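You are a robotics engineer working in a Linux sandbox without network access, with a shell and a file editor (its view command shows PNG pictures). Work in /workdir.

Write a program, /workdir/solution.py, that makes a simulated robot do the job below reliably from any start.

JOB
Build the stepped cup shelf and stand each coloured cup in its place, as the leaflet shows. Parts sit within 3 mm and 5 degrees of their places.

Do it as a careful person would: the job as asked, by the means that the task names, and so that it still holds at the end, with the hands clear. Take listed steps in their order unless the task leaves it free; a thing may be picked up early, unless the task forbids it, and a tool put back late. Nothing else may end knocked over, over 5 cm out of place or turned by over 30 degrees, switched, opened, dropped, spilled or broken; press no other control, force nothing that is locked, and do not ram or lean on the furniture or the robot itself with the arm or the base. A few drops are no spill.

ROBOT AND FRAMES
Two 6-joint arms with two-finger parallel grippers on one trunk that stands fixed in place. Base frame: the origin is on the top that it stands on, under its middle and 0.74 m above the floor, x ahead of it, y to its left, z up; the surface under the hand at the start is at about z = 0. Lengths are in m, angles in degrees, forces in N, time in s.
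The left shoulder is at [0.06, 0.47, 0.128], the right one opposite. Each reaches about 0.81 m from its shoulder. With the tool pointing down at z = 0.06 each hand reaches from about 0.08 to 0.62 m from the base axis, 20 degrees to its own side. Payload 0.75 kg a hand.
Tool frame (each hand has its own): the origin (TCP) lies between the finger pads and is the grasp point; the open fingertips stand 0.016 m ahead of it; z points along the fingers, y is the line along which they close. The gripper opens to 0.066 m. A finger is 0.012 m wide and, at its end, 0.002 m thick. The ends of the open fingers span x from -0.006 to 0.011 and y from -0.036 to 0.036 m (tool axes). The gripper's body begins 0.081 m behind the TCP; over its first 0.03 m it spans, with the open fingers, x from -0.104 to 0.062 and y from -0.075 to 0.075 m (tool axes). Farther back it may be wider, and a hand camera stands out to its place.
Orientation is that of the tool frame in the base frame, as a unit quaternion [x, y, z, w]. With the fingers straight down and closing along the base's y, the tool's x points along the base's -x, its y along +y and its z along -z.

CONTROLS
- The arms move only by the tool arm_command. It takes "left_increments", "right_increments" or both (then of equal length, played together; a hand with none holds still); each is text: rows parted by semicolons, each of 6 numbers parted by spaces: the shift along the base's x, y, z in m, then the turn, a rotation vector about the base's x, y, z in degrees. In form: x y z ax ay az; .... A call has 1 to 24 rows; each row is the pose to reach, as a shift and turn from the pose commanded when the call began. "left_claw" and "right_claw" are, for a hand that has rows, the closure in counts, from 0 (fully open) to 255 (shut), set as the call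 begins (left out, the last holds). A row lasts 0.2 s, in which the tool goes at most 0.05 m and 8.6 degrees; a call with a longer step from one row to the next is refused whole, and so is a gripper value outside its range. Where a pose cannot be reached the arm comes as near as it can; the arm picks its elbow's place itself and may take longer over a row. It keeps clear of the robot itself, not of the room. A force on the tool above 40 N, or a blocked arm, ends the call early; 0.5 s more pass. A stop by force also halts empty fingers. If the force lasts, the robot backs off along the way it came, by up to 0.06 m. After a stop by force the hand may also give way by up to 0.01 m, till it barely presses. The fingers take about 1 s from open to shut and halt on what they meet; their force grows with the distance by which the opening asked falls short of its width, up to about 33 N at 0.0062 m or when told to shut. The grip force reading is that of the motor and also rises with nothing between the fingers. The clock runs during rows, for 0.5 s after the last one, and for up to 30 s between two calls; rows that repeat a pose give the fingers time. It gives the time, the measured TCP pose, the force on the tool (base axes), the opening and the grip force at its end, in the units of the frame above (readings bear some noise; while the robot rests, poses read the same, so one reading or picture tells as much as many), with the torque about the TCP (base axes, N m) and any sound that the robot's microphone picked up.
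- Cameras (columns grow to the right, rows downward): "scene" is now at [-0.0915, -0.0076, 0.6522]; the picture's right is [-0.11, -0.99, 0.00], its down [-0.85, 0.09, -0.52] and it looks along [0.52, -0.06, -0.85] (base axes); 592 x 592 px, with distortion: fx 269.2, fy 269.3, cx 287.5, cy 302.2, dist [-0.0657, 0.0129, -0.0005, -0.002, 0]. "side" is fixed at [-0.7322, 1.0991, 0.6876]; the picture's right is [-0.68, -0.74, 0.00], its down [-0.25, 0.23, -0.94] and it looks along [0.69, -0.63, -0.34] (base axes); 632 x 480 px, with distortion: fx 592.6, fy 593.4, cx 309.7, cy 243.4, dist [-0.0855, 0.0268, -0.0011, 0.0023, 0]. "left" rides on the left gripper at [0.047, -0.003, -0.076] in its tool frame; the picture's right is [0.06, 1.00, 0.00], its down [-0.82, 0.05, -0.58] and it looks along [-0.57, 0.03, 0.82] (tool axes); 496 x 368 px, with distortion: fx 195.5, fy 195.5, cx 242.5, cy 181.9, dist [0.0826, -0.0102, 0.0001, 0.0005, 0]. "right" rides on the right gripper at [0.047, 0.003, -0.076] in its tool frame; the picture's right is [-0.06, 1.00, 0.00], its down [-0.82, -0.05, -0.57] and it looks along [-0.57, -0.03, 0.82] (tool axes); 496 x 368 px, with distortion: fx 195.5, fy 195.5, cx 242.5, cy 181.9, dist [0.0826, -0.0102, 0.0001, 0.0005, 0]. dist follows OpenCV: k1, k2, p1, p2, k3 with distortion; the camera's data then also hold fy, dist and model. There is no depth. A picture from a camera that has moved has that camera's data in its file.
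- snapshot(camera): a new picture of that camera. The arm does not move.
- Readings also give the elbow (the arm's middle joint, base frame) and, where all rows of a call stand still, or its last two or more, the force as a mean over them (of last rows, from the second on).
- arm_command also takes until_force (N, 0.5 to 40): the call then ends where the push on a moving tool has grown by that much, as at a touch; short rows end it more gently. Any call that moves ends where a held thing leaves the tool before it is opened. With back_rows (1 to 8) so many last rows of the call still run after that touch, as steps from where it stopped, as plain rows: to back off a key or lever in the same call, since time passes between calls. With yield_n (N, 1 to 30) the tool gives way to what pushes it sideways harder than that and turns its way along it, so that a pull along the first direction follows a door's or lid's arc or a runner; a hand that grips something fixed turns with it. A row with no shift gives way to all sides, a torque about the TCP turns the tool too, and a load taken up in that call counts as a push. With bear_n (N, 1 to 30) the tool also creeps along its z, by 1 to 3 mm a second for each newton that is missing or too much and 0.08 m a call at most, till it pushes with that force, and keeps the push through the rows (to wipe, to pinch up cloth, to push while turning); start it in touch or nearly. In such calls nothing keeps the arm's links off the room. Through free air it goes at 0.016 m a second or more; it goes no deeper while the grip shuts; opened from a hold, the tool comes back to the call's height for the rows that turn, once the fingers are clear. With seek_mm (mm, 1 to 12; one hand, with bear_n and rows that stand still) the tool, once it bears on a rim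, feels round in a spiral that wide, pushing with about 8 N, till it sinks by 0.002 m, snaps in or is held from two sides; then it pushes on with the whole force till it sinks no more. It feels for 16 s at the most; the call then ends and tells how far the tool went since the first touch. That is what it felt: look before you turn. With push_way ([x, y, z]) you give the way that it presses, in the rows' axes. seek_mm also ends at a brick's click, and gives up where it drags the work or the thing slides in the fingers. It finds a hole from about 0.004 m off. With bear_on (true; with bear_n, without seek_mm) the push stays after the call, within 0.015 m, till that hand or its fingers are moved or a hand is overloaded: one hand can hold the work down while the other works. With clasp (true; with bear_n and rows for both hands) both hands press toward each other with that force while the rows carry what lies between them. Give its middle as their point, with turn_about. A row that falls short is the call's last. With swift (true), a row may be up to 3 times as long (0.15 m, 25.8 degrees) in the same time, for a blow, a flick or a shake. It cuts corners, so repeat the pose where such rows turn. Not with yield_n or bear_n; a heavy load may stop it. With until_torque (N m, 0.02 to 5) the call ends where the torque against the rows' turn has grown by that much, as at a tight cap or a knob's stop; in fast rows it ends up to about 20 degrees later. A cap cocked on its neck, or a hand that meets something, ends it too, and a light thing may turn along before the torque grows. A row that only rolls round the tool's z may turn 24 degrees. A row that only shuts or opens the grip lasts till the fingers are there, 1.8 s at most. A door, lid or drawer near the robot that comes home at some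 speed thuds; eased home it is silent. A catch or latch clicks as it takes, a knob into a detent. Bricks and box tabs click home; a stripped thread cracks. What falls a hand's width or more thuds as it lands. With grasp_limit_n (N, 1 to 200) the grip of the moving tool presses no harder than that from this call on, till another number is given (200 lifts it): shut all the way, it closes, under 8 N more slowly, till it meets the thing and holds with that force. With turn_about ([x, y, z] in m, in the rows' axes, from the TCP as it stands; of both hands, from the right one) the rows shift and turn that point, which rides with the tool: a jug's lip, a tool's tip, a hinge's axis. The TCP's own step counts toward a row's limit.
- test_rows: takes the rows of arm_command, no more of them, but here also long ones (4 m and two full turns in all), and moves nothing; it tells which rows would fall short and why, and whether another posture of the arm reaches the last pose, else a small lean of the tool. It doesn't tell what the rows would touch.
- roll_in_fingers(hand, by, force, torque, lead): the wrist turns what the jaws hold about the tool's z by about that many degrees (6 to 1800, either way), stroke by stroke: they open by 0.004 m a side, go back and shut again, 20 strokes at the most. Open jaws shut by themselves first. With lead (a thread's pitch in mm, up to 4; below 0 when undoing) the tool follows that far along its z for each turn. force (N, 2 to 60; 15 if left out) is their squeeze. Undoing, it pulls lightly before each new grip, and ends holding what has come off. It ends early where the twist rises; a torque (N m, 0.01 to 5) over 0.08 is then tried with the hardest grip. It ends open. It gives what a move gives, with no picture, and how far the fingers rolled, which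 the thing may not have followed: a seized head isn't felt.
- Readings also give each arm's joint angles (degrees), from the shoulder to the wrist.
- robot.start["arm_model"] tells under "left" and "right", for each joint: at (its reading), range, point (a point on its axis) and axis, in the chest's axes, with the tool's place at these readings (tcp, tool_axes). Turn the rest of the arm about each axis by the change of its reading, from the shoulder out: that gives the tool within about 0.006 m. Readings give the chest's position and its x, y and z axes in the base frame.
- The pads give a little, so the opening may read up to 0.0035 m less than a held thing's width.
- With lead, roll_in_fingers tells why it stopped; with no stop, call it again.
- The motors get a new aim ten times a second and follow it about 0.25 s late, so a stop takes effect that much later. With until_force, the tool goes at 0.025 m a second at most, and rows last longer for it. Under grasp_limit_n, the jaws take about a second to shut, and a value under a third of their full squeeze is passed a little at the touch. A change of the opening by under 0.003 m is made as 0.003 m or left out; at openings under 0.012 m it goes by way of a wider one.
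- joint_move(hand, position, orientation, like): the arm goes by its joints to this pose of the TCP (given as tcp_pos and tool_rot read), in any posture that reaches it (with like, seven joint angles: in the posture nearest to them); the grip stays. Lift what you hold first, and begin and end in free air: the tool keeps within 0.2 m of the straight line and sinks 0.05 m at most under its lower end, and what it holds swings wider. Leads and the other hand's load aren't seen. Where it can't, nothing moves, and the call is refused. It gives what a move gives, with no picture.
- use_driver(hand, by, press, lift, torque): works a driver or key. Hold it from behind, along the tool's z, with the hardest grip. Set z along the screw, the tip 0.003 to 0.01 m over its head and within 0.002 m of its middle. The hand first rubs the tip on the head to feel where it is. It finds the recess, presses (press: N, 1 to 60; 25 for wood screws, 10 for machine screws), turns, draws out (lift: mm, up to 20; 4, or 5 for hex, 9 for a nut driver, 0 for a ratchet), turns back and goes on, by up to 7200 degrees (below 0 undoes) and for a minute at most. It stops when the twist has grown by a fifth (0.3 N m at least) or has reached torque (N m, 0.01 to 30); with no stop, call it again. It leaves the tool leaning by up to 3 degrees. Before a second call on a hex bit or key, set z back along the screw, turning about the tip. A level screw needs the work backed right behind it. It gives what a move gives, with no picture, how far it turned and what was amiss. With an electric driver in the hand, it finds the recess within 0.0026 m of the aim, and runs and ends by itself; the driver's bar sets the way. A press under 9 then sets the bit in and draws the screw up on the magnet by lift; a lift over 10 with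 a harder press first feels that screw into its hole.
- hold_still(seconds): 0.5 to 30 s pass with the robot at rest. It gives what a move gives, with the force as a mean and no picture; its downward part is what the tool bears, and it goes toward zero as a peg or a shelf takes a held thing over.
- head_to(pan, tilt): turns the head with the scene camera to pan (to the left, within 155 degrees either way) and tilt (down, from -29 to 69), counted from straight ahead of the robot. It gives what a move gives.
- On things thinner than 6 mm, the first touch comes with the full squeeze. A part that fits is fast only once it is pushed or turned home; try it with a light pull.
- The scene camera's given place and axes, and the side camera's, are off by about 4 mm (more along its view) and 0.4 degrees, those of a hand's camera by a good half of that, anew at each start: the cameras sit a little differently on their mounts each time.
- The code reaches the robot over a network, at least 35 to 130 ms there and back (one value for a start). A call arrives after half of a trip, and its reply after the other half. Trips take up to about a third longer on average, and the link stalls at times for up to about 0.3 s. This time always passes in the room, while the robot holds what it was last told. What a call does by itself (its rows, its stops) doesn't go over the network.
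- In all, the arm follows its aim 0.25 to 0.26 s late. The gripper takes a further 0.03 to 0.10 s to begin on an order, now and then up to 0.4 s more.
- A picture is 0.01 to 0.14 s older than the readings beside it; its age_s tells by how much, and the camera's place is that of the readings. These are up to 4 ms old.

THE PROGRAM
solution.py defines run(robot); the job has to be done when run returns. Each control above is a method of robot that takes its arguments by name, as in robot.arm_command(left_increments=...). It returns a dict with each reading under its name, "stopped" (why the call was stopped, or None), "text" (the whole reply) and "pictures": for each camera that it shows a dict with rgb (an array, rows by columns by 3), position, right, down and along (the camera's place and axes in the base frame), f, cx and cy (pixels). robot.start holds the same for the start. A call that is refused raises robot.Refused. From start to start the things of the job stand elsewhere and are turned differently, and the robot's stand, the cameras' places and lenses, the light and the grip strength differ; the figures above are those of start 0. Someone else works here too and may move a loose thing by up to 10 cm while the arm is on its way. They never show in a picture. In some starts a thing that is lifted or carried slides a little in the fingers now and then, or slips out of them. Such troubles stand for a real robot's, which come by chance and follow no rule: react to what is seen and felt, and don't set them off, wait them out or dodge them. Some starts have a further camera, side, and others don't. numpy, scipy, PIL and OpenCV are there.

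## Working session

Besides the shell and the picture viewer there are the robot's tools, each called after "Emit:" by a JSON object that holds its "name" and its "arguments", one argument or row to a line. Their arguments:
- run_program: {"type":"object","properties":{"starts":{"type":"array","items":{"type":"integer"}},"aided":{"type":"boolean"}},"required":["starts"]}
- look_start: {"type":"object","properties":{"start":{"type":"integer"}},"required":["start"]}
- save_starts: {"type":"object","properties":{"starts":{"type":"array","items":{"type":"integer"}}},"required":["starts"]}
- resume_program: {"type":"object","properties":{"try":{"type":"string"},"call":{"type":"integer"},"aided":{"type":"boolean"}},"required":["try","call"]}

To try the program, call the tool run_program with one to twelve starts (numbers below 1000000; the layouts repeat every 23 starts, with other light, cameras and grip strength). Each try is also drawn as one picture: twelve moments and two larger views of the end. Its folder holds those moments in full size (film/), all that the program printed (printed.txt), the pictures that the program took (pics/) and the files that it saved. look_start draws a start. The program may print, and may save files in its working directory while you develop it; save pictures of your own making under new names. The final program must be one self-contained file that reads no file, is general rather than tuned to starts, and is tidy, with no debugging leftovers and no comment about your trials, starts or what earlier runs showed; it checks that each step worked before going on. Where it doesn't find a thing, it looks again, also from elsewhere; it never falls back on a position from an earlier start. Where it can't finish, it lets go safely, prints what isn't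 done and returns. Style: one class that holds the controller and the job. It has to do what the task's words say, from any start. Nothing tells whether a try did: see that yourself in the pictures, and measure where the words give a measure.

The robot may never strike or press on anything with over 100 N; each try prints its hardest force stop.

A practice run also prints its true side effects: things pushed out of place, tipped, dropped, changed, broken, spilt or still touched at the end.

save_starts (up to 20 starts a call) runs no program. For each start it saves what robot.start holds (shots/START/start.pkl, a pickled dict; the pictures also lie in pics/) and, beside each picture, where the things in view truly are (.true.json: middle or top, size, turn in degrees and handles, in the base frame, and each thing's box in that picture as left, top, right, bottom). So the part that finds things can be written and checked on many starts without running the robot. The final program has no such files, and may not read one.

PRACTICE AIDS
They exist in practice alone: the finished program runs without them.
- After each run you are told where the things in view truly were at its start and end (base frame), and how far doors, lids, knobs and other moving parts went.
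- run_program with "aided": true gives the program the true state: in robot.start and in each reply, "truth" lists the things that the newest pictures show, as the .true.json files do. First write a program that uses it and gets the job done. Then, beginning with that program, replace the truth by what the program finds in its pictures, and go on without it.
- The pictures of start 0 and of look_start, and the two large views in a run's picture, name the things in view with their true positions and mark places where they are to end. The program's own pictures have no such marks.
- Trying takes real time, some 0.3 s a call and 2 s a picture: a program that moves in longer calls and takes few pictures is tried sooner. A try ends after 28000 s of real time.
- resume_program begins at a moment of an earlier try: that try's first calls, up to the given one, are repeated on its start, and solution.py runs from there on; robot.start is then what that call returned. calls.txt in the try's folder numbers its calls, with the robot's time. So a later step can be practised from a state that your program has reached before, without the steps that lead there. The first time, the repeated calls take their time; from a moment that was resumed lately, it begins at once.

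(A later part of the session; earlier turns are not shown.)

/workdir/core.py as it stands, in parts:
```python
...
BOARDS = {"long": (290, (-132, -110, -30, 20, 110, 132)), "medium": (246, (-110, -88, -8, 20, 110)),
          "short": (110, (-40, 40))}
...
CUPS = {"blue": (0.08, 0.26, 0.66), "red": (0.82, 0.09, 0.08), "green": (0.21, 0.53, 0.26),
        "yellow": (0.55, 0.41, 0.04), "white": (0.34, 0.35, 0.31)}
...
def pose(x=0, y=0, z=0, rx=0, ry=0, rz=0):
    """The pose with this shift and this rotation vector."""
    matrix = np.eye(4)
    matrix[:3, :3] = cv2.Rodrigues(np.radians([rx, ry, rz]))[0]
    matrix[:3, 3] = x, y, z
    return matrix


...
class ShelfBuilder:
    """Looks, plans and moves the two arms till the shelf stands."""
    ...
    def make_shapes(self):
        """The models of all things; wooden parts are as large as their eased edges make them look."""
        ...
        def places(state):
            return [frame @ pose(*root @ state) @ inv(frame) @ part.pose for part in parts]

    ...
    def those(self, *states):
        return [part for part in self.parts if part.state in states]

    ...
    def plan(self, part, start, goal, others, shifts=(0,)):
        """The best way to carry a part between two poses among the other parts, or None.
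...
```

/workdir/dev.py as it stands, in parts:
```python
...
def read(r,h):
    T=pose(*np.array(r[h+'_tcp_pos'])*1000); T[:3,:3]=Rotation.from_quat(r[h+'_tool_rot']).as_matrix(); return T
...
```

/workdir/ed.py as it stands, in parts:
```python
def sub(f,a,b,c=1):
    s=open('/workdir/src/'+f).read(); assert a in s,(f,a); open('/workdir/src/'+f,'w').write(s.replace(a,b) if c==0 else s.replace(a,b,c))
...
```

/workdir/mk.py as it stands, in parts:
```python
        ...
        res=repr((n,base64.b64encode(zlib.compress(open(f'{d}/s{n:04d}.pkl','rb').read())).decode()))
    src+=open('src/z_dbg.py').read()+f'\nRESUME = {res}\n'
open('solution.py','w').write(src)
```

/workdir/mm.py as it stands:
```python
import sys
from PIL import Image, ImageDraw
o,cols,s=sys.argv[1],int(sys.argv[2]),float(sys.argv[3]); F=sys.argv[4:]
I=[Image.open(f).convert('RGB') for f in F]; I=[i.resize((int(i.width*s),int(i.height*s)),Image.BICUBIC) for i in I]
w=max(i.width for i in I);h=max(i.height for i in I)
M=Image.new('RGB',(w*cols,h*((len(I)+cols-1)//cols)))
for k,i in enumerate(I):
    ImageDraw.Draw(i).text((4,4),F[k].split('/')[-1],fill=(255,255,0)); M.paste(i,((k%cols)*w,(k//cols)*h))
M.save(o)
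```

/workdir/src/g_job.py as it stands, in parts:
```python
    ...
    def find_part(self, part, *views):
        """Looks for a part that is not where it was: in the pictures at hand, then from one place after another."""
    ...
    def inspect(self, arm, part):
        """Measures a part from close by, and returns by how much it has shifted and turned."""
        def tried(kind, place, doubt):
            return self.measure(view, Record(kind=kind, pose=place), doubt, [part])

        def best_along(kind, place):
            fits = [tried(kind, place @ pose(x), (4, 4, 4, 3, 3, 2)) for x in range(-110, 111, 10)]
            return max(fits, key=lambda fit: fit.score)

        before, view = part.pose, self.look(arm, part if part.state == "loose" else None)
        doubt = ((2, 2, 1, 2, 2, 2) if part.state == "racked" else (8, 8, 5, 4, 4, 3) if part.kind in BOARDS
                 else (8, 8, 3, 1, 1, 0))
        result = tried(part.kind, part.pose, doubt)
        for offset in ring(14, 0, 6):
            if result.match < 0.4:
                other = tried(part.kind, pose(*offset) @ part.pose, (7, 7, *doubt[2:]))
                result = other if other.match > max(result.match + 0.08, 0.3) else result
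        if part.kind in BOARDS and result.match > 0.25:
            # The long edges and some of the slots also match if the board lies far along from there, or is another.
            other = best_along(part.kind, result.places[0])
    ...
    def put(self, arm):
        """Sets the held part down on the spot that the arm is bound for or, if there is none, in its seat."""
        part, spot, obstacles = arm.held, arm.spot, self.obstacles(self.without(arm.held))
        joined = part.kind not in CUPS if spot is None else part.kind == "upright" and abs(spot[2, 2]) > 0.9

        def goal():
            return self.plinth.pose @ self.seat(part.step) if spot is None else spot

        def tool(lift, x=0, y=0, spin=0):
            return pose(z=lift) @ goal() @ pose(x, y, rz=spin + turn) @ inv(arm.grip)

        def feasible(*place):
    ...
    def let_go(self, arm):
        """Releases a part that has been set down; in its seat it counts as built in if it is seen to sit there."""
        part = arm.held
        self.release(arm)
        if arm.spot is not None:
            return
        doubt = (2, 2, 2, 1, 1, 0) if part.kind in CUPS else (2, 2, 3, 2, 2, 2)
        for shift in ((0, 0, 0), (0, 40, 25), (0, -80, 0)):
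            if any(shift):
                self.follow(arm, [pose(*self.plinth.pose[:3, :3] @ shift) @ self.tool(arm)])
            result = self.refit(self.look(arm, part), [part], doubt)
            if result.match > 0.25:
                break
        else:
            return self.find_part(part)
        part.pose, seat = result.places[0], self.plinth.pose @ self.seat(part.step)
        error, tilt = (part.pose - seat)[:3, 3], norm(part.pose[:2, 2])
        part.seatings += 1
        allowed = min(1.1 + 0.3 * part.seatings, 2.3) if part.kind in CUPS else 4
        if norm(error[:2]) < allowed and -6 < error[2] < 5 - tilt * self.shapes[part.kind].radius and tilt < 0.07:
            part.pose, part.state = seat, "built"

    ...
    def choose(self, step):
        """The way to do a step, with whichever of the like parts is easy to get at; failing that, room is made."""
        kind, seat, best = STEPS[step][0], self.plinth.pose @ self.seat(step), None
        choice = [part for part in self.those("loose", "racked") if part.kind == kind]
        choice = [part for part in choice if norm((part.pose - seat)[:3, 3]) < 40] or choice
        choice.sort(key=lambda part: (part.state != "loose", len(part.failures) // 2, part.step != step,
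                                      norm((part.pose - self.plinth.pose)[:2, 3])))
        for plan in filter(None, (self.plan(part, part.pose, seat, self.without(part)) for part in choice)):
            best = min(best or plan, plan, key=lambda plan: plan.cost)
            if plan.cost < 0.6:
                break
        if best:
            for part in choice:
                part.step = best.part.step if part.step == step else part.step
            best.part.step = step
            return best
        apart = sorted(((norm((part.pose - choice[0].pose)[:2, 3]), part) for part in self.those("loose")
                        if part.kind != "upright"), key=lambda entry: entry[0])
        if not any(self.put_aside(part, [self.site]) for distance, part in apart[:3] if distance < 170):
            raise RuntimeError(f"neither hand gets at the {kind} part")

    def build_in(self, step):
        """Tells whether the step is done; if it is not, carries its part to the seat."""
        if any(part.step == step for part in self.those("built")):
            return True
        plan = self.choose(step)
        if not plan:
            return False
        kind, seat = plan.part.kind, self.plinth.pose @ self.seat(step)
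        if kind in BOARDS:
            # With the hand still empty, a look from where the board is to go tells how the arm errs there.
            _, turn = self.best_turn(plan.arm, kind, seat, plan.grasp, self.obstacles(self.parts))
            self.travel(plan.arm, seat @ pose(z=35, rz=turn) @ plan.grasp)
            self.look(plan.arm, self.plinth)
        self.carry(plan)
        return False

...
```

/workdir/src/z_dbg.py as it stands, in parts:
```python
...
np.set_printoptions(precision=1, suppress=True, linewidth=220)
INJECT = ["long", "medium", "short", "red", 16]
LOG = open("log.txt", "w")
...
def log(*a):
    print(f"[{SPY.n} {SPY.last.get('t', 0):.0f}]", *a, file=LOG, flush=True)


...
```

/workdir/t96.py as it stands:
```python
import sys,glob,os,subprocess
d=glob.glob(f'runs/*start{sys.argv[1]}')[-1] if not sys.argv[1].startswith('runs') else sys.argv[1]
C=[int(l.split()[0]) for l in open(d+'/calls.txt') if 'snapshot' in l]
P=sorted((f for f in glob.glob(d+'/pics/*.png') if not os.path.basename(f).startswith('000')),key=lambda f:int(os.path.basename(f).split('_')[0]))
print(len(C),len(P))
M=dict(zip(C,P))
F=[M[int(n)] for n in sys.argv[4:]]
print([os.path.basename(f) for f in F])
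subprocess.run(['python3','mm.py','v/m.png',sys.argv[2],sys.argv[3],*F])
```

```bash
cd /workdir && for x in "047_start257 424" "035_start181 535" "047_start260 $(awk '$1<166 && /snapshot/{n=$1} END{print n}' runs/047_start260/calls.txt)"; do set -- $x; python3 t96.py runs/$1 1 0.6 $2; cp v/m.png v/x_$1.png; done; python3 mm.py v/m.png 3 1 v/x_047_start257.png v/x_035_start181.png v/x_047_start260.png; sed -n "$(grep -n 'held thing left' runs/026_start46/log.txt | head -1 | cut -d: -f1 | awk '{print $1-14","$1+14}')p" runs/026_start46/log.txt | cut -c1-140
```

```text
116 116
['472_right.png']
113 113
['586_right.png']
128 128
['195_right.png']
[395 827]    plinth true-est [-0.4 -4.3  0.  -0.3]
[395 827]    fit medium 1 m0.62 n216 [-0.3 -0.  -0.4  0.1 -0.2  0.3]
[395 827] SITS medium True [-0.7  0.5 -0.3 -0.3 -0.2]
[395 827] ===== build_in 12 cpu 67
[395 827] PICK upright left lean 10 cost 0.10 [511.1 281.8  42.7]
[397 836]   travel right [ 280. -480.  300.] room 36
[399 845]   travel left [511.2 281.  109.1] room 20
[400 845]    fit upright 2 m0.50 n171 [-0.9 -0.8 -1.3  0.1  0.5  0.9]
[400 845]   look left shelf False d5 off [-0.6  0.4 -0.1  2.4 -1.  -0.5  0.5 -0.5 -0.6 -0.1  0.2 -0.1] w65.9
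[400 845]    plinth true-est [-0.4 -4.3  0.  -0.3]
[400 845]    fit upright 1 m0.52 n140 [-0.3  0.   0.3  0.2 -0.  -0.1]
[401 846]   settle 1 [0.2 0.4]
[402 848]   follow 1 miss [2.  0.8] F [ 0.1 -0.2  1.7]
[403 850]   claw (0, 200) w56.9 f 30.9
[404 853] STOP arm_command stopped in row 8 (left hand): the held thing left the tool; the commanded pose is now the measured one None
[404 853] TROUBLE the left arm has stopped short: stopped in row 8 (left hand): the held thing left the tool; the commanded pose is now the 
[404 853] RECOVER
[405 855]   claw (66,) w65.9 f 0.1
[406 857]   follow 1 miss [2.5 0.6] F [-0.3 -1.3 -3.6]
[406 857] ===== build_in 12 cpu 68
[406 857] PICK upright left lean 0 cost 0.13 [511.5 283.   41.8]
[408 865]   travel left [280. 480. 300.] room 62
[411 875]   travel left [511.3 285.2 107.8] room 21
[412 875]    fit upright 1 m0.59 n98 [-0.7 -1.9  0.3  0.   0.1  0.1]
[412 875]   look left shelf False d5 off [-0.6  0.4 -0.1  2.4 -1.  -0.5  0.5 -0.5 -0.6 -0.1  0.2 -0.1] w65.9
[412 875]    plinth true-est [-0.4 -4.3  0.  -0.3]
[412 875]    fit upright 1 m0.53 n109 [-1.1  0.3  1.   0.2  0.5  0. ]
[414 878]   settle 2 [0.5 1.1]
[415 880]   follow 1 miss [0.7 1.7] F [ 1.  -0.2  1.8]
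```

View /workdir/v/m.png

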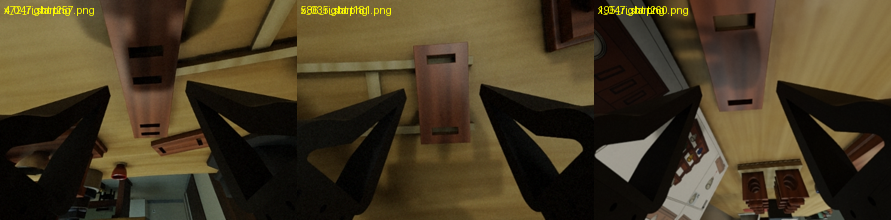

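```bash
cd /workdir && cat > e1.py <<'E'
from ed import *
sub('g_job.py','''        if kind in BOARDS:
            # With the hand''','''        if kind in BOARDS and norm((plan.part.pose - seat)[:3, 3]) > 40:
            # With the hand''')
sub('z_dbg.py','INJECT = ["long", "medium", "short", "red", 16]','INJECT = [0, 1, 2, 6, 7, 8, 12, 13, "short"]')
E
python3 e1.py; python3 mk.py
```

```text
(no output)
```

Emit:
{"name": "run_program", "arguments": {
  "starts": [246,248,253],
  "aided": true
}}

```text
start 246: the program ran to its end; ended at 1972 s after 890 calls; force stops 2, the hardest at 50 N; side effects: none; picture: runs/049_start246/film.png
truly, at the start (base frame, m): shelf plinth middle [0.22, 0.026, 0.012], turned 103.0 degrees; shelf upright middle [0.419, 0.355, 0.044], turned -84.0 degrees; shelf upright middle [0.425, 0.306, 0.044], turned -84.0 degrees; shelf upright middle [0.43, 0.256, 0.044], turned -84.0 degrees; glazed cup middle [0.45, -0.026, 0.015], turned 44.0 degrees; glazed cup middle [0.305, 0.273, 0.015], turned 155.0 degrees; long shelf board middle [0.257, -0.309, 0.018], turned -5.0 degrees; shelf upright middle [0.436, 0.206, 0.044], turned -84.0 degrees; shelf upright middle [0.507, 0.365, 0.044], turned -84.0 degrees; shelf upright middle [0.512, 0.316, 0.044], turned -84.0 degrees; glazed cup middle [0.204, 0.388, 0.015], turned -66.0 degrees; glazed cup middle [0.35, 0.101, 0.015], turned -13.0 degrees; medium shelf board middle [0.395, -0.544, 0.006], turned 155.0 degrees; shelf upright middle [0.518, 0.266, 0.044], turned -84.0 degrees; shelf upright middle [0.523, 0.216, 0.044], turned -84.0 degrees; glazed cup middle [0.199, 0.271, 0.015], turned -80.0 degrees
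truly, at the end (base frame, m): shelf plinth middle [0.201, 0.044, 0.012], turned 90.0 degrees; shelf upright middle [0.119, 0.175, 0.035], turned -89.0 degrees; shelf upright middle [0.191, 0.06, 0.03], turned -102.0 degrees; shelf upright middle [0.2, -0.089, 0.052], turned -90.0 degrees; glazed cup middle [0.45, -0.026, 0.015], turned 44.0 degrees; glazed cup middle [0.172, 0.12, 0.042], turned 65.0 degrees; long shelf board middle [0.257, -0.309, 0.018], turned -5.0 degrees; shelf upright middle [0.199, -0.132, 0.019], turned 90.0 degrees; shelf upright middle [0.503, 0.366, 0.044], turned -84.0 degrees; shelf upright middle [0.508, 0.316, 0.044], turned -84.0 degrees; glazed cup middle [0.204, 0.388, 0.015], turned -66.0 degrees; glazed cup middle [0.35, 0.101, 0.015], turned -13.0 degrees; medium shelf board middle [0.395, -0.544, 0.006], turned 155.0 degrees; shelf upright middle [0.201, 0.176, 0.052], turned -90.0 degrees; shelf upright middle [0.201, 0.013, 0.052], turned -90.0 degrees; glazed cup middle [0.199, 0.271, 0.015], turned -80.0 degrees
inject upright
[94] build 0 upright part has slipped out
[132] recover the upright part has moved
inject upright
[193] build 1 left hand does not get to its place
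[202] recover the left hand does not get to its place
[260] recover the upright part is nowhere to be seen
[300] build 1 upright part has moved
[316] build 1 shelf is not where it was
inject upright
[370] build 2 upright part has slipped out
[407] recover the upright part has moved
[514] build 3 white part is nowhere to be seen
[555] build 3 white part is nowhere to be seen
[598] build 3 white part has moved
[617] build 3 white part has turned too far in fingers
[637] build 3 left arm has stopped short: stopped in row 4 (left hand): force on too
[645] recover the white part has turned too far in the fingers
[769] build 3 white part is nowhere to be seen
[811] build 3 white part is nowhere to be seen
[835] build 3 right arm has stopped short: stopped in row 22 (right hand): arm was b
[842] build 3 right arm has stopped short: stopped in row 22 (right hand): force on 
[888] build 3 white part is nowhere to be seen
Cannot go on: the white part is nowhere to be seen.
Steps not done: 4 (white), 5 (blue), 6 (long), 7 (upright), 8 (upright), 9 (upright), 10 (green), 11 (yellow), 12 (medium), 13 (upright), 14 (upright), 15 (red), 16 (short), 17 (white)
worst cup 250.7 wood 497.9 tilt 115 built 3
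calls 890 t 1971.7

start 248: the program ran to its end; ended at 1507 s after 658 calls; force stops 0; side effects: curio upright6 on the floor; picture: runs/049_start248/film.png
truly, at the start (base frame, m): shelf plinth middle [0.245, -0.153, 0.012], turned 3.0 degrees; shelf upright middle [0.401, 0.324, 0.044], turned -89.0 degrees; shelf upright middle [0.402, 0.274, 0.044], turned -89.0 degrees; shelf upright middle [0.403, 0.224, 0.044], turned -89.0 degrees; glazed cup middle [0.27, 0.442, 0.015], turned 124.0 degrees; glazed cup middle [0.188, 0.09, 0.015], turned 133.0 degrees; long shelf board middle [0.365, -0.408, 0.018], turned 2.0 degrees; shelf upright middle [0.404, 0.174, 0.044], turned -89.0 degrees; shelf upright middle [0.489, 0.326, 0.044], turned -89.0 degrees; shelf upright middle [0.49, 0.276, 0.044], turned -89.0 degrees; glazed cup middle [0.281, 0.069, 0.015], turned -30.0 degrees; glazed cup middle [0.345, -0.036, 0.015], turned -116.0 degrees; medium shelf board middle [0.314, -0.518, 0.017], turned -6.0 degrees; shelf upright middle [0.491, 0.226, 0.044], turned -89.0 degrees; shelf upright middle [0.491, 0.176, 0.044], turned -89.0 degrees; glazed cup middle [0.446, 0.448, 0.015], turned -45.0 degrees
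truly, at the end (base frame, m): shelf plinth middle [0.157, 0.026, 0.012], turned -90.0 degrees; shelf upright middle [0.156, -0.106, 0.052], turned 90.0 degrees; shelf upright middle [0.157, 0.056, 0.052], turned -90.0 degrees; shelf upright middle [0.157, 0.158, 0.052], turned -90.0 degrees; glazed cup middle [0.157, 0.107, 0.039], turned 48.0 degrees; glazed cup middle [0.157, -0.025, 0.039], turned 56.0 degrees; long shelf board middle [0.157, 0.026, 0.086], turned -90.0 degrees; shelf upright middle [0.161, 0.216, 0.01], turned 90.0 degrees; shelf upright middle [0.157, 0.006, 0.12], turned -90.0 degrees; shelf upright middle [0.157, 0.136, 0.12], turned -90.0 degrees; glazed cup middle [0.281, 0.069, 0.015], turned -30.0 degrees; glazed cup middle [0.345, -0.036, 0.015], turned -116.0 degrees; medium shelf board middle [0.314, -0.518, 0.017], turned -6.0 degrees; shelf upright middle [-0.751, 0.14, -0.701], turned -90.0 degrees; shelf upright middle [0.157, -0.148, 0.019], turned 90.0 degrees; glazed cup middle [0.446, 0.448, 0.015], turned -45.0 degrees
inject upright
[98] build 0 upright part has slipped out
[105] recover the upright part has moved
inject upright
[171] build 1 upright part has slipped out
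inject upright
[221] build 2 upright part has slipped out
[258] recover the upright part has moved
inject upright
[396] build 6 upright part has slipped out
[427] recover the upright part has moved
inject upright
[467] build 7 upright part has slipped out
[505] recover the upright part has moved
Cannot go on: it takes too many tries.
Steps not done: 8 (upright), 9 (upright), 10 (green), 11 (yellow), 12 (medium), 13 (upright), 14 (upright), 15 (red), 16 (short), 17 (white)
worst cup 410.8 wood 1172.2 tilt 180 built 7
calls 658 t 1507.2

start 253: the program ran to its end; ended at 1341 s after 582 calls; force stops 0; side effects: none; picture: runs/049_start253/film.png
truly, at the start (base frame, m): shelf plinth middle [0.257, -0.046, 0.012], turned 2.0 degrees; shelf upright middle [0.423, 0.333, 0.044], turned -93.0 degrees; shelf upright middle [0.42, 0.283, 0.044], turned -93.0 degrees; shelf upright middle [0.417, 0.234, 0.044], turned -93.0 degrees; glazed cup middle [0.085, 0.06, 0.015], turned -143.0 degrees; glazed cup middle [0.319, 0.189, 0.015], turned -2.0 degrees; long shelf board middle [0.399, -0.362, 0.018], turned -4.0 degrees; shelf upright middle [0.414, 0.184, 0.044], turned -93.0 degrees; shelf upright middle [0.511, 0.328, 0.044], turned -93.0 degrees; shelf upright middle [0.508, 0.278, 0.044], turned -93.0 degrees; glazed cup middle [0.333, 0.375, 0.015], turned -89.0 degrees; glazed cup middle [0.291, 0.102, 0.015], turned -134.0 degrees; medium shelf board middle [0.409, -0.549, 0.013], turned 109.0 degrees; shelf upright middle [0.505, 0.228, 0.044], turned -93.0 degrees; shelf upright middle [0.502, 0.178, 0.044], turned -93.0 degrees; glazed cup middle [0.13, 0.292, 0.015], turned -81.0 degrees
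truly, at the end (base frame, m): shelf plinth middle [0.202, 0.028, 0.012], turned -91.0 degrees; shelf upright middle [0.42, 0.335, 0.044], turned -94.0 degrees; shelf upright middle [0.202, 0.058, 0.052], turned 90.0 degrees; shelf upright middle [0.204, 0.161, 0.052], turned -91.0 degrees; glazed cup middle [0.085, 0.06, 0.015], turned -143.0 degrees; glazed cup middle [0.214, -0.057, 0.042], turned -45.0 degrees; long shelf board middle [0.399, -0.362, 0.018], turned -4.0 degrees; shelf upright middle [0.119, 0.116, 0.016], turned 6.0 degrees; shelf upright middle [0.508, 0.329, 0.044], turned -94.0 degrees; shelf upright middle [0.505, 0.279, 0.044], turned -94.0 degrees; glazed cup middle [0.333, 0.375, 0.015], turned -89.0 degrees; glazed cup middle [0.258, 0.277, 0.015], turned -119.0 degrees; medium shelf board middle [0.409, -0.549, 0.013], turned 109.0 degrees; shelf upright middle [0.2, -0.103, 0.052], turned -91.0 degrees; shelf upright middle [0.215, 0.012, 0.03], turned 61.0 degrees; glazed cup middle [0.13, 0.292, 0.015], turned -81.0 degrees
inject upright
[114] build 0 upright part has slipped out
[152] recover the upright part has moved
inject upright
[196] build 1 upright part has slipped out
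[212] recover the upright part has moved
inject upright
[256] build 2 upright part has slipped out
[302] build 3 left hand does not get to its place
[311] recover the left hand does not get to its place
[320] recover the left hand does not get to its place
[341] build 3 white part has turned too far in fingers
[412] build 3 white part has turned too far in fingers
[458] build 3 white part is nowhere to be seen
[499] build 3 white part has moved
[547] build 3 white part has moved
[570] build 3 left hand does not get to its place
[574] recover the white part has turned too far in the fingers
Cannot go on: the white part has turned too far in the fingers.
Steps not done: 4 (white), 5 (blue), 6 (long), 7 (upright), 8 (upright), 9 (upright), 10 (green), 11 (yellow), 12 (medium), 13 (upright), 14 (upright), 15 (red), 16 (short), 17 (white)
worst cup 253.5 wood 493.1 tilt 109 built 3
calls 582 t 1341.1
```

```bash
cd /workdir && cat > e1.py <<'E'
from ed import *
sub('g_job.py','''        choice = [part for part in choice if norm((part.pose - seat)[:3, 3]) < 40] or choice
''','''        if any(abs(part.pose[2, 2]) < 0.7 for part in choice):
            raise RuntimeError(f"the {kind} part has fallen over and cannot be stood up")
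        choice = [part for part in choice if norm((part.pose - seat)[:3, 3]) < 40] or choice
''')
sub('g_job.py','''else part.kind == "upright" and abs(spot[2, 2]) > 0.9''','''else part.kind == "upright"''')
sub('z_dbg.py','INJECT = [0, 1, 2, 6, 7, 8, 12, 13, "short"]','INJECT = [0, 1, 2]')
E
python3 e1.py; python3 mk.py; grep -E "INJECT|TROUBLE|PICK|SITS|locate|inspect" runs/049_start248/log.txt | sed -n 1,60p | cut -c1-130 | grep -v "locate [a-z]*$" | tail -42
```

```text
[6 20]   locate blue 1.01 [281.  442.9  15. ]
[6 20]   locate red 1.00 [456.4 447.   15.6]
[6 20]   locate green 1.17 [356.  -38.7  15.2]
[6 20]   locate yellow 1.01 [290.5  66.   15.4]
[6 20]   locate white 1.09 [284.  197.3  15.2] 1.12 [197.4  87.   15.4]
[6 20]   locate white 1.09 [284.  197.3  15.2]
[25 83] PICK white left lean 10 cost 0.10 [197.4  87.   15.4]
[28 100]   inspect white [7.  0.3]
[32 104]   inspect white [0.3 0.2]
[83 222] PICK upright left lean 10 cost 0.26 [405.6 175.8  49.7]
[88 243]   inspect upright [1.4 1.2]
[90 244]   inspect upright [0.2 0.3]
[96 257] INJECT upright
[98 260] TROUBLE the upright part has slipped out
[105 277]   locate upright 0.84 [175.  214.2   5.9]
[105 277] TROUBLE in recover the upright part has moved
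[105 277] PICK upright left lean 10 cost 0.28 [404.5 224.2  49.5]
[108 285]   inspect upright [4.8 0.3]
[111 289]   inspect upright [0.5 0.2]
[157 354] SITS upright True [-0.7  0.3  0.3  0.3 -0.3]
[157 354] PICK upright left lean 10 cost 0.32 [399.7 275.2  50.5]
[160 363]   inspect upright [3.  0.6]
[162 365]   inspect upright [0.2 0.4]
[169 379] INJECT upright
[171 382] TROUBLE the upright part has slipped out
[174 385]   inspect upright [2.5 0.5]
[174 385] PICK upright right lean 10 cost 0.10 [155.8  62.   62.1]
[179 405]   inspect upright [8.1 1.3]
[182 408]   inspect upright [3.2 0.2]
[184 410]   inspect upright [0.3 0.2]
[204 439] SITS upright True [-0.3 -0.   0.2 -0.1 -0.1]
[204 439] PICK upright left lean 20 cost 0.19 [488.8 178.1  46.5]
[209 457]   inspect upright [1.7 0.6]
[212 460]   inspect upright [0.1 0.1]
[219 474] INJECT upright
[221 477] TROUBLE the upright part has slipped out
[228 494]   locate upright 0.77 [ 190.9 -137.7    5.8]
[230 497]   locate upright 0.71 [ 195.2 -136.9    6.4]
[232 500]   locate upright 0.76 [ 188.5 -139.9    5.8]
[252 569]   locate upright 0.66 [ 347.3 -318.5    6.6] 0.41 [474.3 476.7   5.9]
[254 576]   locate upright 0.59 [467.3 469.7   5.9] 0.51 [ 175.6 -110.1    6.1]
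[258 590] TROUBLE in recover the upright part has moved
```

Emit:
{"name": "run_program", "arguments": {
  "starts": [246,253],
  "aided": true
}}

```text
start 246: the program ran to its end; ended at 283 s after 143 calls; force stops 0; side effects: none; picture: runs/050_start246/film.png
truly, at the start (base frame, m): shelf plinth middle [0.22, 0.026, 0.012], turned 103.0 degrees; shelf upright middle [0.419, 0.355, 0.044], turned -84.0 degrees; shelf upright middle [0.425, 0.306, 0.044], turned -84.0 degrees; shelf upright middle [0.43, 0.256, 0.044], turned -84.0 degrees; glazed cup middle [0.45, -0.026, 0.015], turned 44.0 degrees; glazed cup middle [0.305, 0.273, 0.015], turned 155.0 degrees; long shelf board middle [0.257, -0.309, 0.018], turned -5.0 degrees; shelf upright middle [0.436, 0.206, 0.044], turned -84.0 degrees; shelf upright middle [0.507, 0.365, 0.044], turned -84.0 degrees; shelf upright middle [0.512, 0.316, 0.044], turned -84.0 degrees; glazed cup middle [0.204, 0.388, 0.015], turned -66.0 degrees; glazed cup middle [0.35, 0.101, 0.015], turned -13.0 degrees; medium shelf board middle [0.395, -0.544, 0.006], turned 155.0 degrees; shelf upright middle [0.518, 0.266, 0.044], turned -84.0 degrees; shelf upright middle [0.523, 0.216, 0.044], turned -84.0 degrees; glazed cup middle [0.199, 0.271, 0.015], turned -80.0 degrees
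truly, at the end (base frame, m): shelf plinth middle [0.2, 0.045, 0.012], turned 90.0 degrees; shelf upright middle [0.419, 0.356, 0.044], turned -84.0 degrees; shelf upright middle [0.425, 0.306, 0.044], turned -84.0 degrees; shelf upright middle [0.43, 0.256, 0.044], turned -84.0 degrees; glazed cup middle [0.45, -0.026, 0.015], turned 44.0 degrees; glazed cup middle [0.305, 0.273, 0.015], turned 155.0 degrees; long shelf board middle [0.257, -0.309, 0.018], turned -5.0 degrees; shelf upright middle [0.2, -0.081, 0.056], turned -90.0 degrees; shelf upright middle [0.507, 0.365, 0.044], turned -84.0 degrees; shelf upright middle [0.512, 0.316, 0.044], turned -84.0 degrees; glazed cup middle [0.204, 0.388, 0.015], turned -66.0 degrees; glazed cup middle [0.35, 0.101, 0.015], turned -13.0 degrees; medium shelf board middle [0.395, -0.544, 0.006], turned 155.0 degrees; shelf upright middle [0.518, 0.266, 0.044], turned -84.0 degrees; shelf upright middle [0.523, 0.216, 0.044], turned -84.0 degrees; glazed cup middle [0.199, 0.271, 0.015], turned -80.0 degrees
inject upright
[91] build 0 upright part has slipped out
[109] recover the upright part has moved
[112] build 0 upright part has fallen over and cannot be stood up
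[115] build 0 upright part has fallen over and cannot be stood up
[118] build 0 upright part has fallen over and cannot be stood up
[121] build 0 upright part has fallen over and cannot be stood up
[124] build 0 upright part has fallen over and cannot be stood up
[127] build 0 upright part has fallen over and cannot be stood up
[130] build 0 upright part has fallen over and cannot be stood up
[133] build 0 upright part has fallen over and cannot be stood up
[136] build 0 upright part has fallen over and cannot be stood up
[139] build 0 upright part has fallen over and cannot be stood up
Cannot go on: the upright part has fallen over and cannot be stood up.
Steps not done: 1 (upright), 2 (upright), 3 (upright), 4 (white), 5 (blue), 6 (long), 7 (upright), 8 (upright), 9 (upright), 10 (green), 11 (yellow), 12 (medium), 13 (upright), 14 (upright), 15 (red), 16 (short), 17 (white)
worst cup 252.1 wood 499.4 tilt 11 built 0
calls 143 t 283.1

start 253: the program ran to its end; ended at 456 s after 185 calls; force stops 0; side effects: none; picture: runs/050_start253/film.png
truly, at the start (base frame, m): shelf plinth middle [0.257, -0.046, 0.012], turned 2.0 degrees; shelf upright middle [0.423, 0.333, 0.044], turned -93.0 degrees; shelf upright middle [0.42, 0.283, 0.044], turned -93.0 degrees; shelf upright middle [0.417, 0.234, 0.044], turned -93.0 degrees; glazed cup middle [0.085, 0.06, 0.015], turned -143.0 degrees; glazed cup middle [0.319, 0.189, 0.015], turned -2.0 degrees; long shelf board middle [0.399, -0.362, 0.018], turned -4.0 degrees; shelf upright middle [0.414, 0.184, 0.044], turned -93.0 degrees; shelf upright middle [0.511, 0.328, 0.044], turned -93.0 degrees; shelf upright middle [0.508, 0.278, 0.044], turned -93.0 degrees; glazed cup middle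 [0.333, 0.375, 0.015], turned -89.0 degrees; glazed cup middle [0.291, 0.102, 0.015], turned -134.0 degrees; medium shelf board middle [0.409, -0.549, 0.013], turned 109.0 degrees; shelf upright middle [0.505, 0.228, 0.044], turned -93.0 degrees; shelf upright middle [0.502, 0.178, 0.044], turned -93.0 degrees; glazed cup middle [0.13, 0.292, 0.015], turned -81.0 degrees
truly, at the end (base frame, m): shelf plinth middle [0.201, 0.029, 0.012], turned -91.0 degrees; shelf upright middle [0.423, 0.333, 0.044], turned -93.0 degrees; shelf upright middle [0.42, 0.284, 0.044], turned -93.0 degrees; shelf upright middle [0.417, 0.234, 0.044], turned -93.0 degrees; glazed cup middle [0.085, 0.06, 0.015], turned -143.0 degrees; glazed cup middle [0.319, 0.189, 0.015], turned -2.0 degrees; long shelf board middle [0.399, -0.362, 0.018], turned -4.0 degrees; shelf upright middle [0.203, 0.161, 0.052], turned -90.0 degrees; shelf upright middle [0.511, 0.328, 0.044], turned -93.0 degrees; shelf upright middle [0.508, 0.278, 0.044], turned -93.0 degrees; glazed cup middle [0.333, 0.375, 0.015], turned -89.0 degrees; glazed cup middle [0.259, 0.277, 0.015], turned -118.0 degrees; medium shelf board middle [0.409, -0.549, 0.013], turned 109.0 degrees; shelf upright middle [0.505, 0.228, 0.044], turned -93.0 degrees; shelf upright middle [0.502, 0.179, 0.044], turned -93.0 degrees; glazed cup middle [0.13, 0.292, 0.015], turned -81.0 degrees
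inject upright
[114] build 0 upright part has slipped out
[152] recover the upright part has moved
[155] build 0 upright part has fallen over and cannot be stood up
[158] build 0 upright part has fallen over and cannot be stood up
[161] build 0 upright part has fallen over and cannot be stood up
[164] build 0 upright part has fallen over and cannot be stood up
[167] build 0 upright part has fallen over and cannot be stood up
[170] build 0 upright part has fallen over and cannot be stood up
[173] build 0 upright part has fallen over and cannot be stood up
[176] build 0 upright part has fallen over and cannot be stood up
[179] build 0 upright part has fallen over and cannot be stood up
[182] build 0 upright part has fallen over and cannot be stood up
Cannot go on: the upright part has fallen over and cannot be stood up.
Steps not done: 1 (upright), 2 (upright), 3 (upright), 4 (white), 5 (blue), 6 (long), 7 (upright), 8 (upright), 9 (upright), 10 (green), 11 (yellow), 12 (medium), 13 (upright), 14 (upright), 15 (red), 16 (short), 17 (white)
worst cup 253.1 wood 494.6 tilt 5 built 0
calls 185 t 455.7
```

```bash
cd /workdir && cat > e1.py <<'E'
from ed import *
sub('g_job.py','''        doubt = ((2, 2, 1, 2, 2, 2) if part.state == "racked" else (8, 8, 5, 4, 4, 3) if part.kind in BOARDS
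                 else (8, 8, 3, 1, 1, 0))''','''        doubt = ((2, 2, 1, 2, 2, 2) if part.state == "racked" else (8, 8, 5, 4, 4, 3) if part.kind in BOARDS
                 else (8, 8, 3, 1, 1, 0) if part.kind in CUPS else (5, 5, 6, 6, 6, 2))''')
sub('g_job.py','''        else:
            return self.find_part(part)
''','''        else:
            return self.inspect(arm, part)
''')
sub('g_job.py','has fallen over and cannot be stood up','seems to have fallen over')
E
python3 e1.py; cat > t97.py <<'E'
from dev import *
class R:
    Refused=KeyError
def load(f):
    pic,st,T=pickle.load(open(f,'rb'))
    b=ShelfBuilder.__new__(ShelfBuilder); b.__dict__.update(st); b.shapes=b.make_shapes(); b.mishaps=(RuntimeError,)
    b.robot=Record(snapshot=lambda camera:{'pictures':{camera:pic}})
    return b,pic,T
if __name__=='__main__':
  I=[]
  for d in sorted(glob.glob('runs/049*')+glob.glob('runs/050*')):
    L=open(d+'/log.txt').read().split('\n')
    for i,l in enumerate(L):
        if 'INJECT' in l:
            m=next((m for m in L[i+1:] if '  look ' in m),None)
            if not m: continue
            n=int(m[1:].split()[0]); name=m.split()[3]
            b,pic,T=load(f'{d}/p{n:04d}.pkl')
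            arm=[a for a in b.arms if a.name==name][0]
            P=[p for p in b.those('loose') if p.kind=='upright']
            if not P: continue
            p=min(P,key=lambda p:norm((p.pose-b.tool(arm))[:2,3]))
            def fp(*a): raise RuntimeError('not found')
            b.find_part=fp
            t=min([t for t in T if 'upright' in t['name']],key=lambda t:norm(np.multiply(t['centre'],1000)-p.pose[:3,3]))
            b4=p.pose[:3,3].copy()
            try: r=b.inspect(arm,p)
            except RuntimeError as e: r=e
            print(d[5:],n,b4,'est',p.pose[:3,3],'tilt %.0f'%np.degrees(np.arccos(p.pose[2,2])),'true',np.multiply(t['centre'],1000),t['tilt'],r if isinstance(r,Exception) else 'ok')
E
python3 t97.py
```

```text
049_start246 97 [204.07 -87.19  62.18] est [204.18 -86.8   54.48] tilt 0 true [200. -88.  52.] 0 ok
049_start246 190 [ 189.7 -135.6    3.8] est [ 189.7 -135.6    3.8] tilt 90 true [ 199. -131.   19.] 115 not found
049_start246 373 [201.69 172.66  64.06] est [202.98 176.24  55.13] tilt 0 true [201. 176.  52.] 0 ok
049_start248 101 [162.87 160.85  62.25] est [162.87 160.85  62.25] tilt 0 true [161. 214.  15.] 108 not found
049_start248 174 [155.38  59.64  63.04] est [157.08  61.21  59.83] tilt 4 true [157.  57.  52.] 0 ok
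049_start248 224 [ 158.67 -101.45   62.17] est [ 158.67 -101.45   62.17] tilt 0 true [ 157. -123.   54.] 31 not found
049_start248 399 [159.61 135.72 131.02] est [159.39 135.67 122.75] tilt 1 true [157. 136. 120.] 0 ok
049_start248 470 [161.94   6.15 130.57] est [158.71   5.99 123.21] tilt 1 true [157.   6. 120.] 0 ok
049_start253 117 [207.26 164.63  63.06] est [207.7  162.6   53.38] tilt 0 true [204. 160.  52.] 0 ok
049_start253 199 [206.2   61.99  63.36] est [206.2   61.99  63.36] tilt 0 true [209.  58.  59.] 15 not found
049_start253 259 [208.72 -97.02  63.23] est [ 205.35 -100.84   53.13] tilt 0 true [ 200. -104.   52.] 0 ok
050_start246 94 [202.83 -87.02  64.03] est [204.93 -77.99  64.93] tilt 11 true [200. -81.  56.] 11 ok
050_start253 117 [208.28 163.18  62.8 ] est [208.33 162.79  52.78] tilt 0 true [203. 161.  52.] 0 ok
```

```bash
cd /workdir && cat > e1.py <<'E'
from ed import *
sub('g_job.py','''            if result.match > 0.25:
                break
        else:
            return self.inspect(arm, part)
        part.pose, seat = result.places[0], self.plinth.pose @ self.seat(part.step)
''','''            if result.match > 0.25:
                part.pose = result.places[0]
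                break
        else:
            self.inspect(arm, part)
        seat = self.plinth.pose @ self.seat(part.step)
''')
sub('z_dbg.py','INJECT = [0, 1, 2]','INJECT = [0, "long", "short"]')
E
python3 e1.py; python3 mk.py
```

```text
(no output)
```

Emit:
{"name": "run_program", "arguments": {
  "starts": [246,253],
  "aided": true
}}

```text
start 246: the program ran to its end; ended at 1252 s after 691 calls; force stops 0; side effects: none; picture: runs/051_start246/film.png
truly, at the start (base frame, m): shelf plinth middle [0.22, 0.026, 0.012], turned 103.0 degrees; shelf upright middle [0.419, 0.355, 0.044], turned -84.0 degrees; shelf upright middle [0.425, 0.306, 0.044], turned -84.0 degrees; shelf upright middle [0.43, 0.256, 0.044], turned -84.0 degrees; glazed cup middle [0.45, -0.026, 0.015], turned 44.0 degrees; glazed cup middle [0.305, 0.273, 0.015], turned 155.0 degrees; long shelf board middle [0.257, -0.309, 0.018], turned -5.0 degrees; shelf upright middle [0.436, 0.206, 0.044], turned -84.0 degrees; shelf upright middle [0.507, 0.365, 0.044], turned -84.0 degrees; shelf upright middle [0.512, 0.316, 0.044], turned -84.0 degrees; glazed cup middle [0.204, 0.388, 0.015], turned -66.0 degrees; glazed cup middle [0.35, 0.101, 0.015], turned -13.0 degrees; medium shelf board middle [0.395, -0.544, 0.006], turned 155.0 degrees; shelf upright middle [0.518, 0.266, 0.044], turned -84.0 degrees; shelf upright middle [0.523, 0.216, 0.044], turned -84.0 degrees; glazed cup middle [0.199, 0.271, 0.015], turned -80.0 degrees
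truly, at the end (base frame, m): shelf plinth middle [0.2, 0.045, 0.012], turned 90.0 degrees; shelf upright middle [0.2, 0.064, 0.12], turned -90.0 degrees; shelf upright middle [0.201, 0.177, 0.052], turned -90.0 degrees; shelf upright middle [0.2, 0.015, 0.052], turned -90.0 degrees; glazed cup middle [0.2, -0.036, 0.039], turned -2.0 degrees; glazed cup middle [0.201, 0.095, 0.039], turned 124.0 degrees; long shelf board middle [0.2, 0.044, 0.086], turned 90.0 degrees; shelf upright middle [0.199, -0.087, 0.052], turned -90.0 degrees; shelf upright middle [0.199, 0.036, 0.188], turned -90.0 degrees; shelf upright middle [0.199, -0.043, 0.188], turned -90.0 degrees; glazed cup middle [0.199, -0.001, 0.107], turned -111.0 degrees; glazed cup middle [0.201, 0.11, 0.107], turned 44.0 degrees; medium shelf board middle [0.2, 0.045, 0.154], turned 90.0 degrees; shelf upright middle [0.201, 0.154, 0.12], turned -90.0 degrees; shelf upright middle [0.199, -0.066, 0.12], turned -90.0 degrees; glazed cup middle [0.2, 0.109, 0.175], turned -96.0 degrees
inject upright
[92] build 0 upright part has slipped out
inject long
[304] build 5 long part has slipped out
inject short
[631] build 15 short part has slipped out
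The shelf is built, with the cups in their places.
worst cup 1.2 wood 1.4 tilt 0 built 17
calls 691 t 1252.2

start 253: the program ran to its end; ended at 1420 s after 664 calls; force stops 0; side effects: none; picture: runs/051_start253/film.png
truly, at the start (base frame, m): shelf plinth middle [0.257, -0.046, 0.012], turned 2.0 degrees; shelf upright middle [0.423, 0.333, 0.044], turned -93.0 degrees; shelf upright middle [0.42, 0.283, 0.044], turned -93.0 degrees; shelf upright middle [0.417, 0.234, 0.044], turned -93.0 degrees; glazed cup middle [0.085, 0.06, 0.015], turned -143.0 degrees; glazed cup middle [0.319, 0.189, 0.015], turned -2.0 degrees; long shelf board middle [0.399, -0.362, 0.018], turned -4.0 degrees; shelf upright middle [0.414, 0.184, 0.044], turned -93.0 degrees; shelf upright middle [0.511, 0.328, 0.044], turned -93.0 degrees; shelf upright middle [0.508, 0.278, 0.044], turned -93.0 degrees; glazed cup middle [0.333, 0.375, 0.015], turned -89.0 degrees; glazed cup middle [0.291, 0.102, 0.015], turned -134.0 degrees; medium shelf board middle [0.409, -0.549, 0.013], turned 109.0 degrees; shelf upright middle [0.505, 0.228, 0.044], turned -93.0 degrees; shelf upright middle [0.502, 0.178, 0.044], turned -93.0 degrees; glazed cup middle [0.13, 0.292, 0.015], turned -81.0 degrees
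truly, at the end (base frame, m): shelf plinth middle [0.202, 0.029, 0.012], turned -91.0 degrees; shelf upright middle [0.201, -0.082, 0.12], turned 90.0 degrees; shelf upright middle [0.203, 0.138, 0.12], turned -91.0 degrees; shelf upright middle [0.203, 0.059, 0.052], turned 90.0 degrees; glazed cup middle [0.203, 0.11, 0.039], turned -115.0 degrees; glazed cup middle [0.202, 0.077, 0.243], turned -18.0 degrees; long shelf board middle [0.202, 0.028, 0.086], turned -90.0 degrees; shelf upright middle [0.203, 0.161, 0.052], turned -90.0 degrees; shelf upright middle [0.202, 0.037, 0.188], turned -91.0 degrees; shelf upright middle [0.203, 0.117, 0.188], turned -91.0 degrees; glazed cup middle [0.203, 0.074, 0.107], turned -134.0 degrees; glazed cup middle [0.201, -0.037, 0.107], turned -148.0 degrees; medium shelf board middle [0.202, 0.029, 0.154], turned -91.0 degrees; shelf upright middle [0.202, 0.008, 0.12], turned -91.0 degrees; shelf upright middle [0.201, -0.103, 0.052], turned -90.0 degrees; glazed cup middle [0.201, -0.036, 0.175], turned 7.0 degrees
inject upright
[114] build 0 upright part has slipped out
inject long
[254] build 5 long part has slipped out
inject short
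[611] build 15 short part has slipped out
The shelf is built, with the cups in their places.
worst cup 1.1 wood 1.0 tilt 0 built 17
calls 664 t 1419.7
```

```bash
cd /workdir && sed -i 's/^INJECT = .*/INJECT = []/' src/z_dbg.py && python3 mk.py final && awk 'length>120' solution.py | wc -l && cp solution.py final_052.py && cp -r src src_052 && grep -n -i -E "debug|inject|truth|pickle|open\(" solution.py
```

```text
0
```

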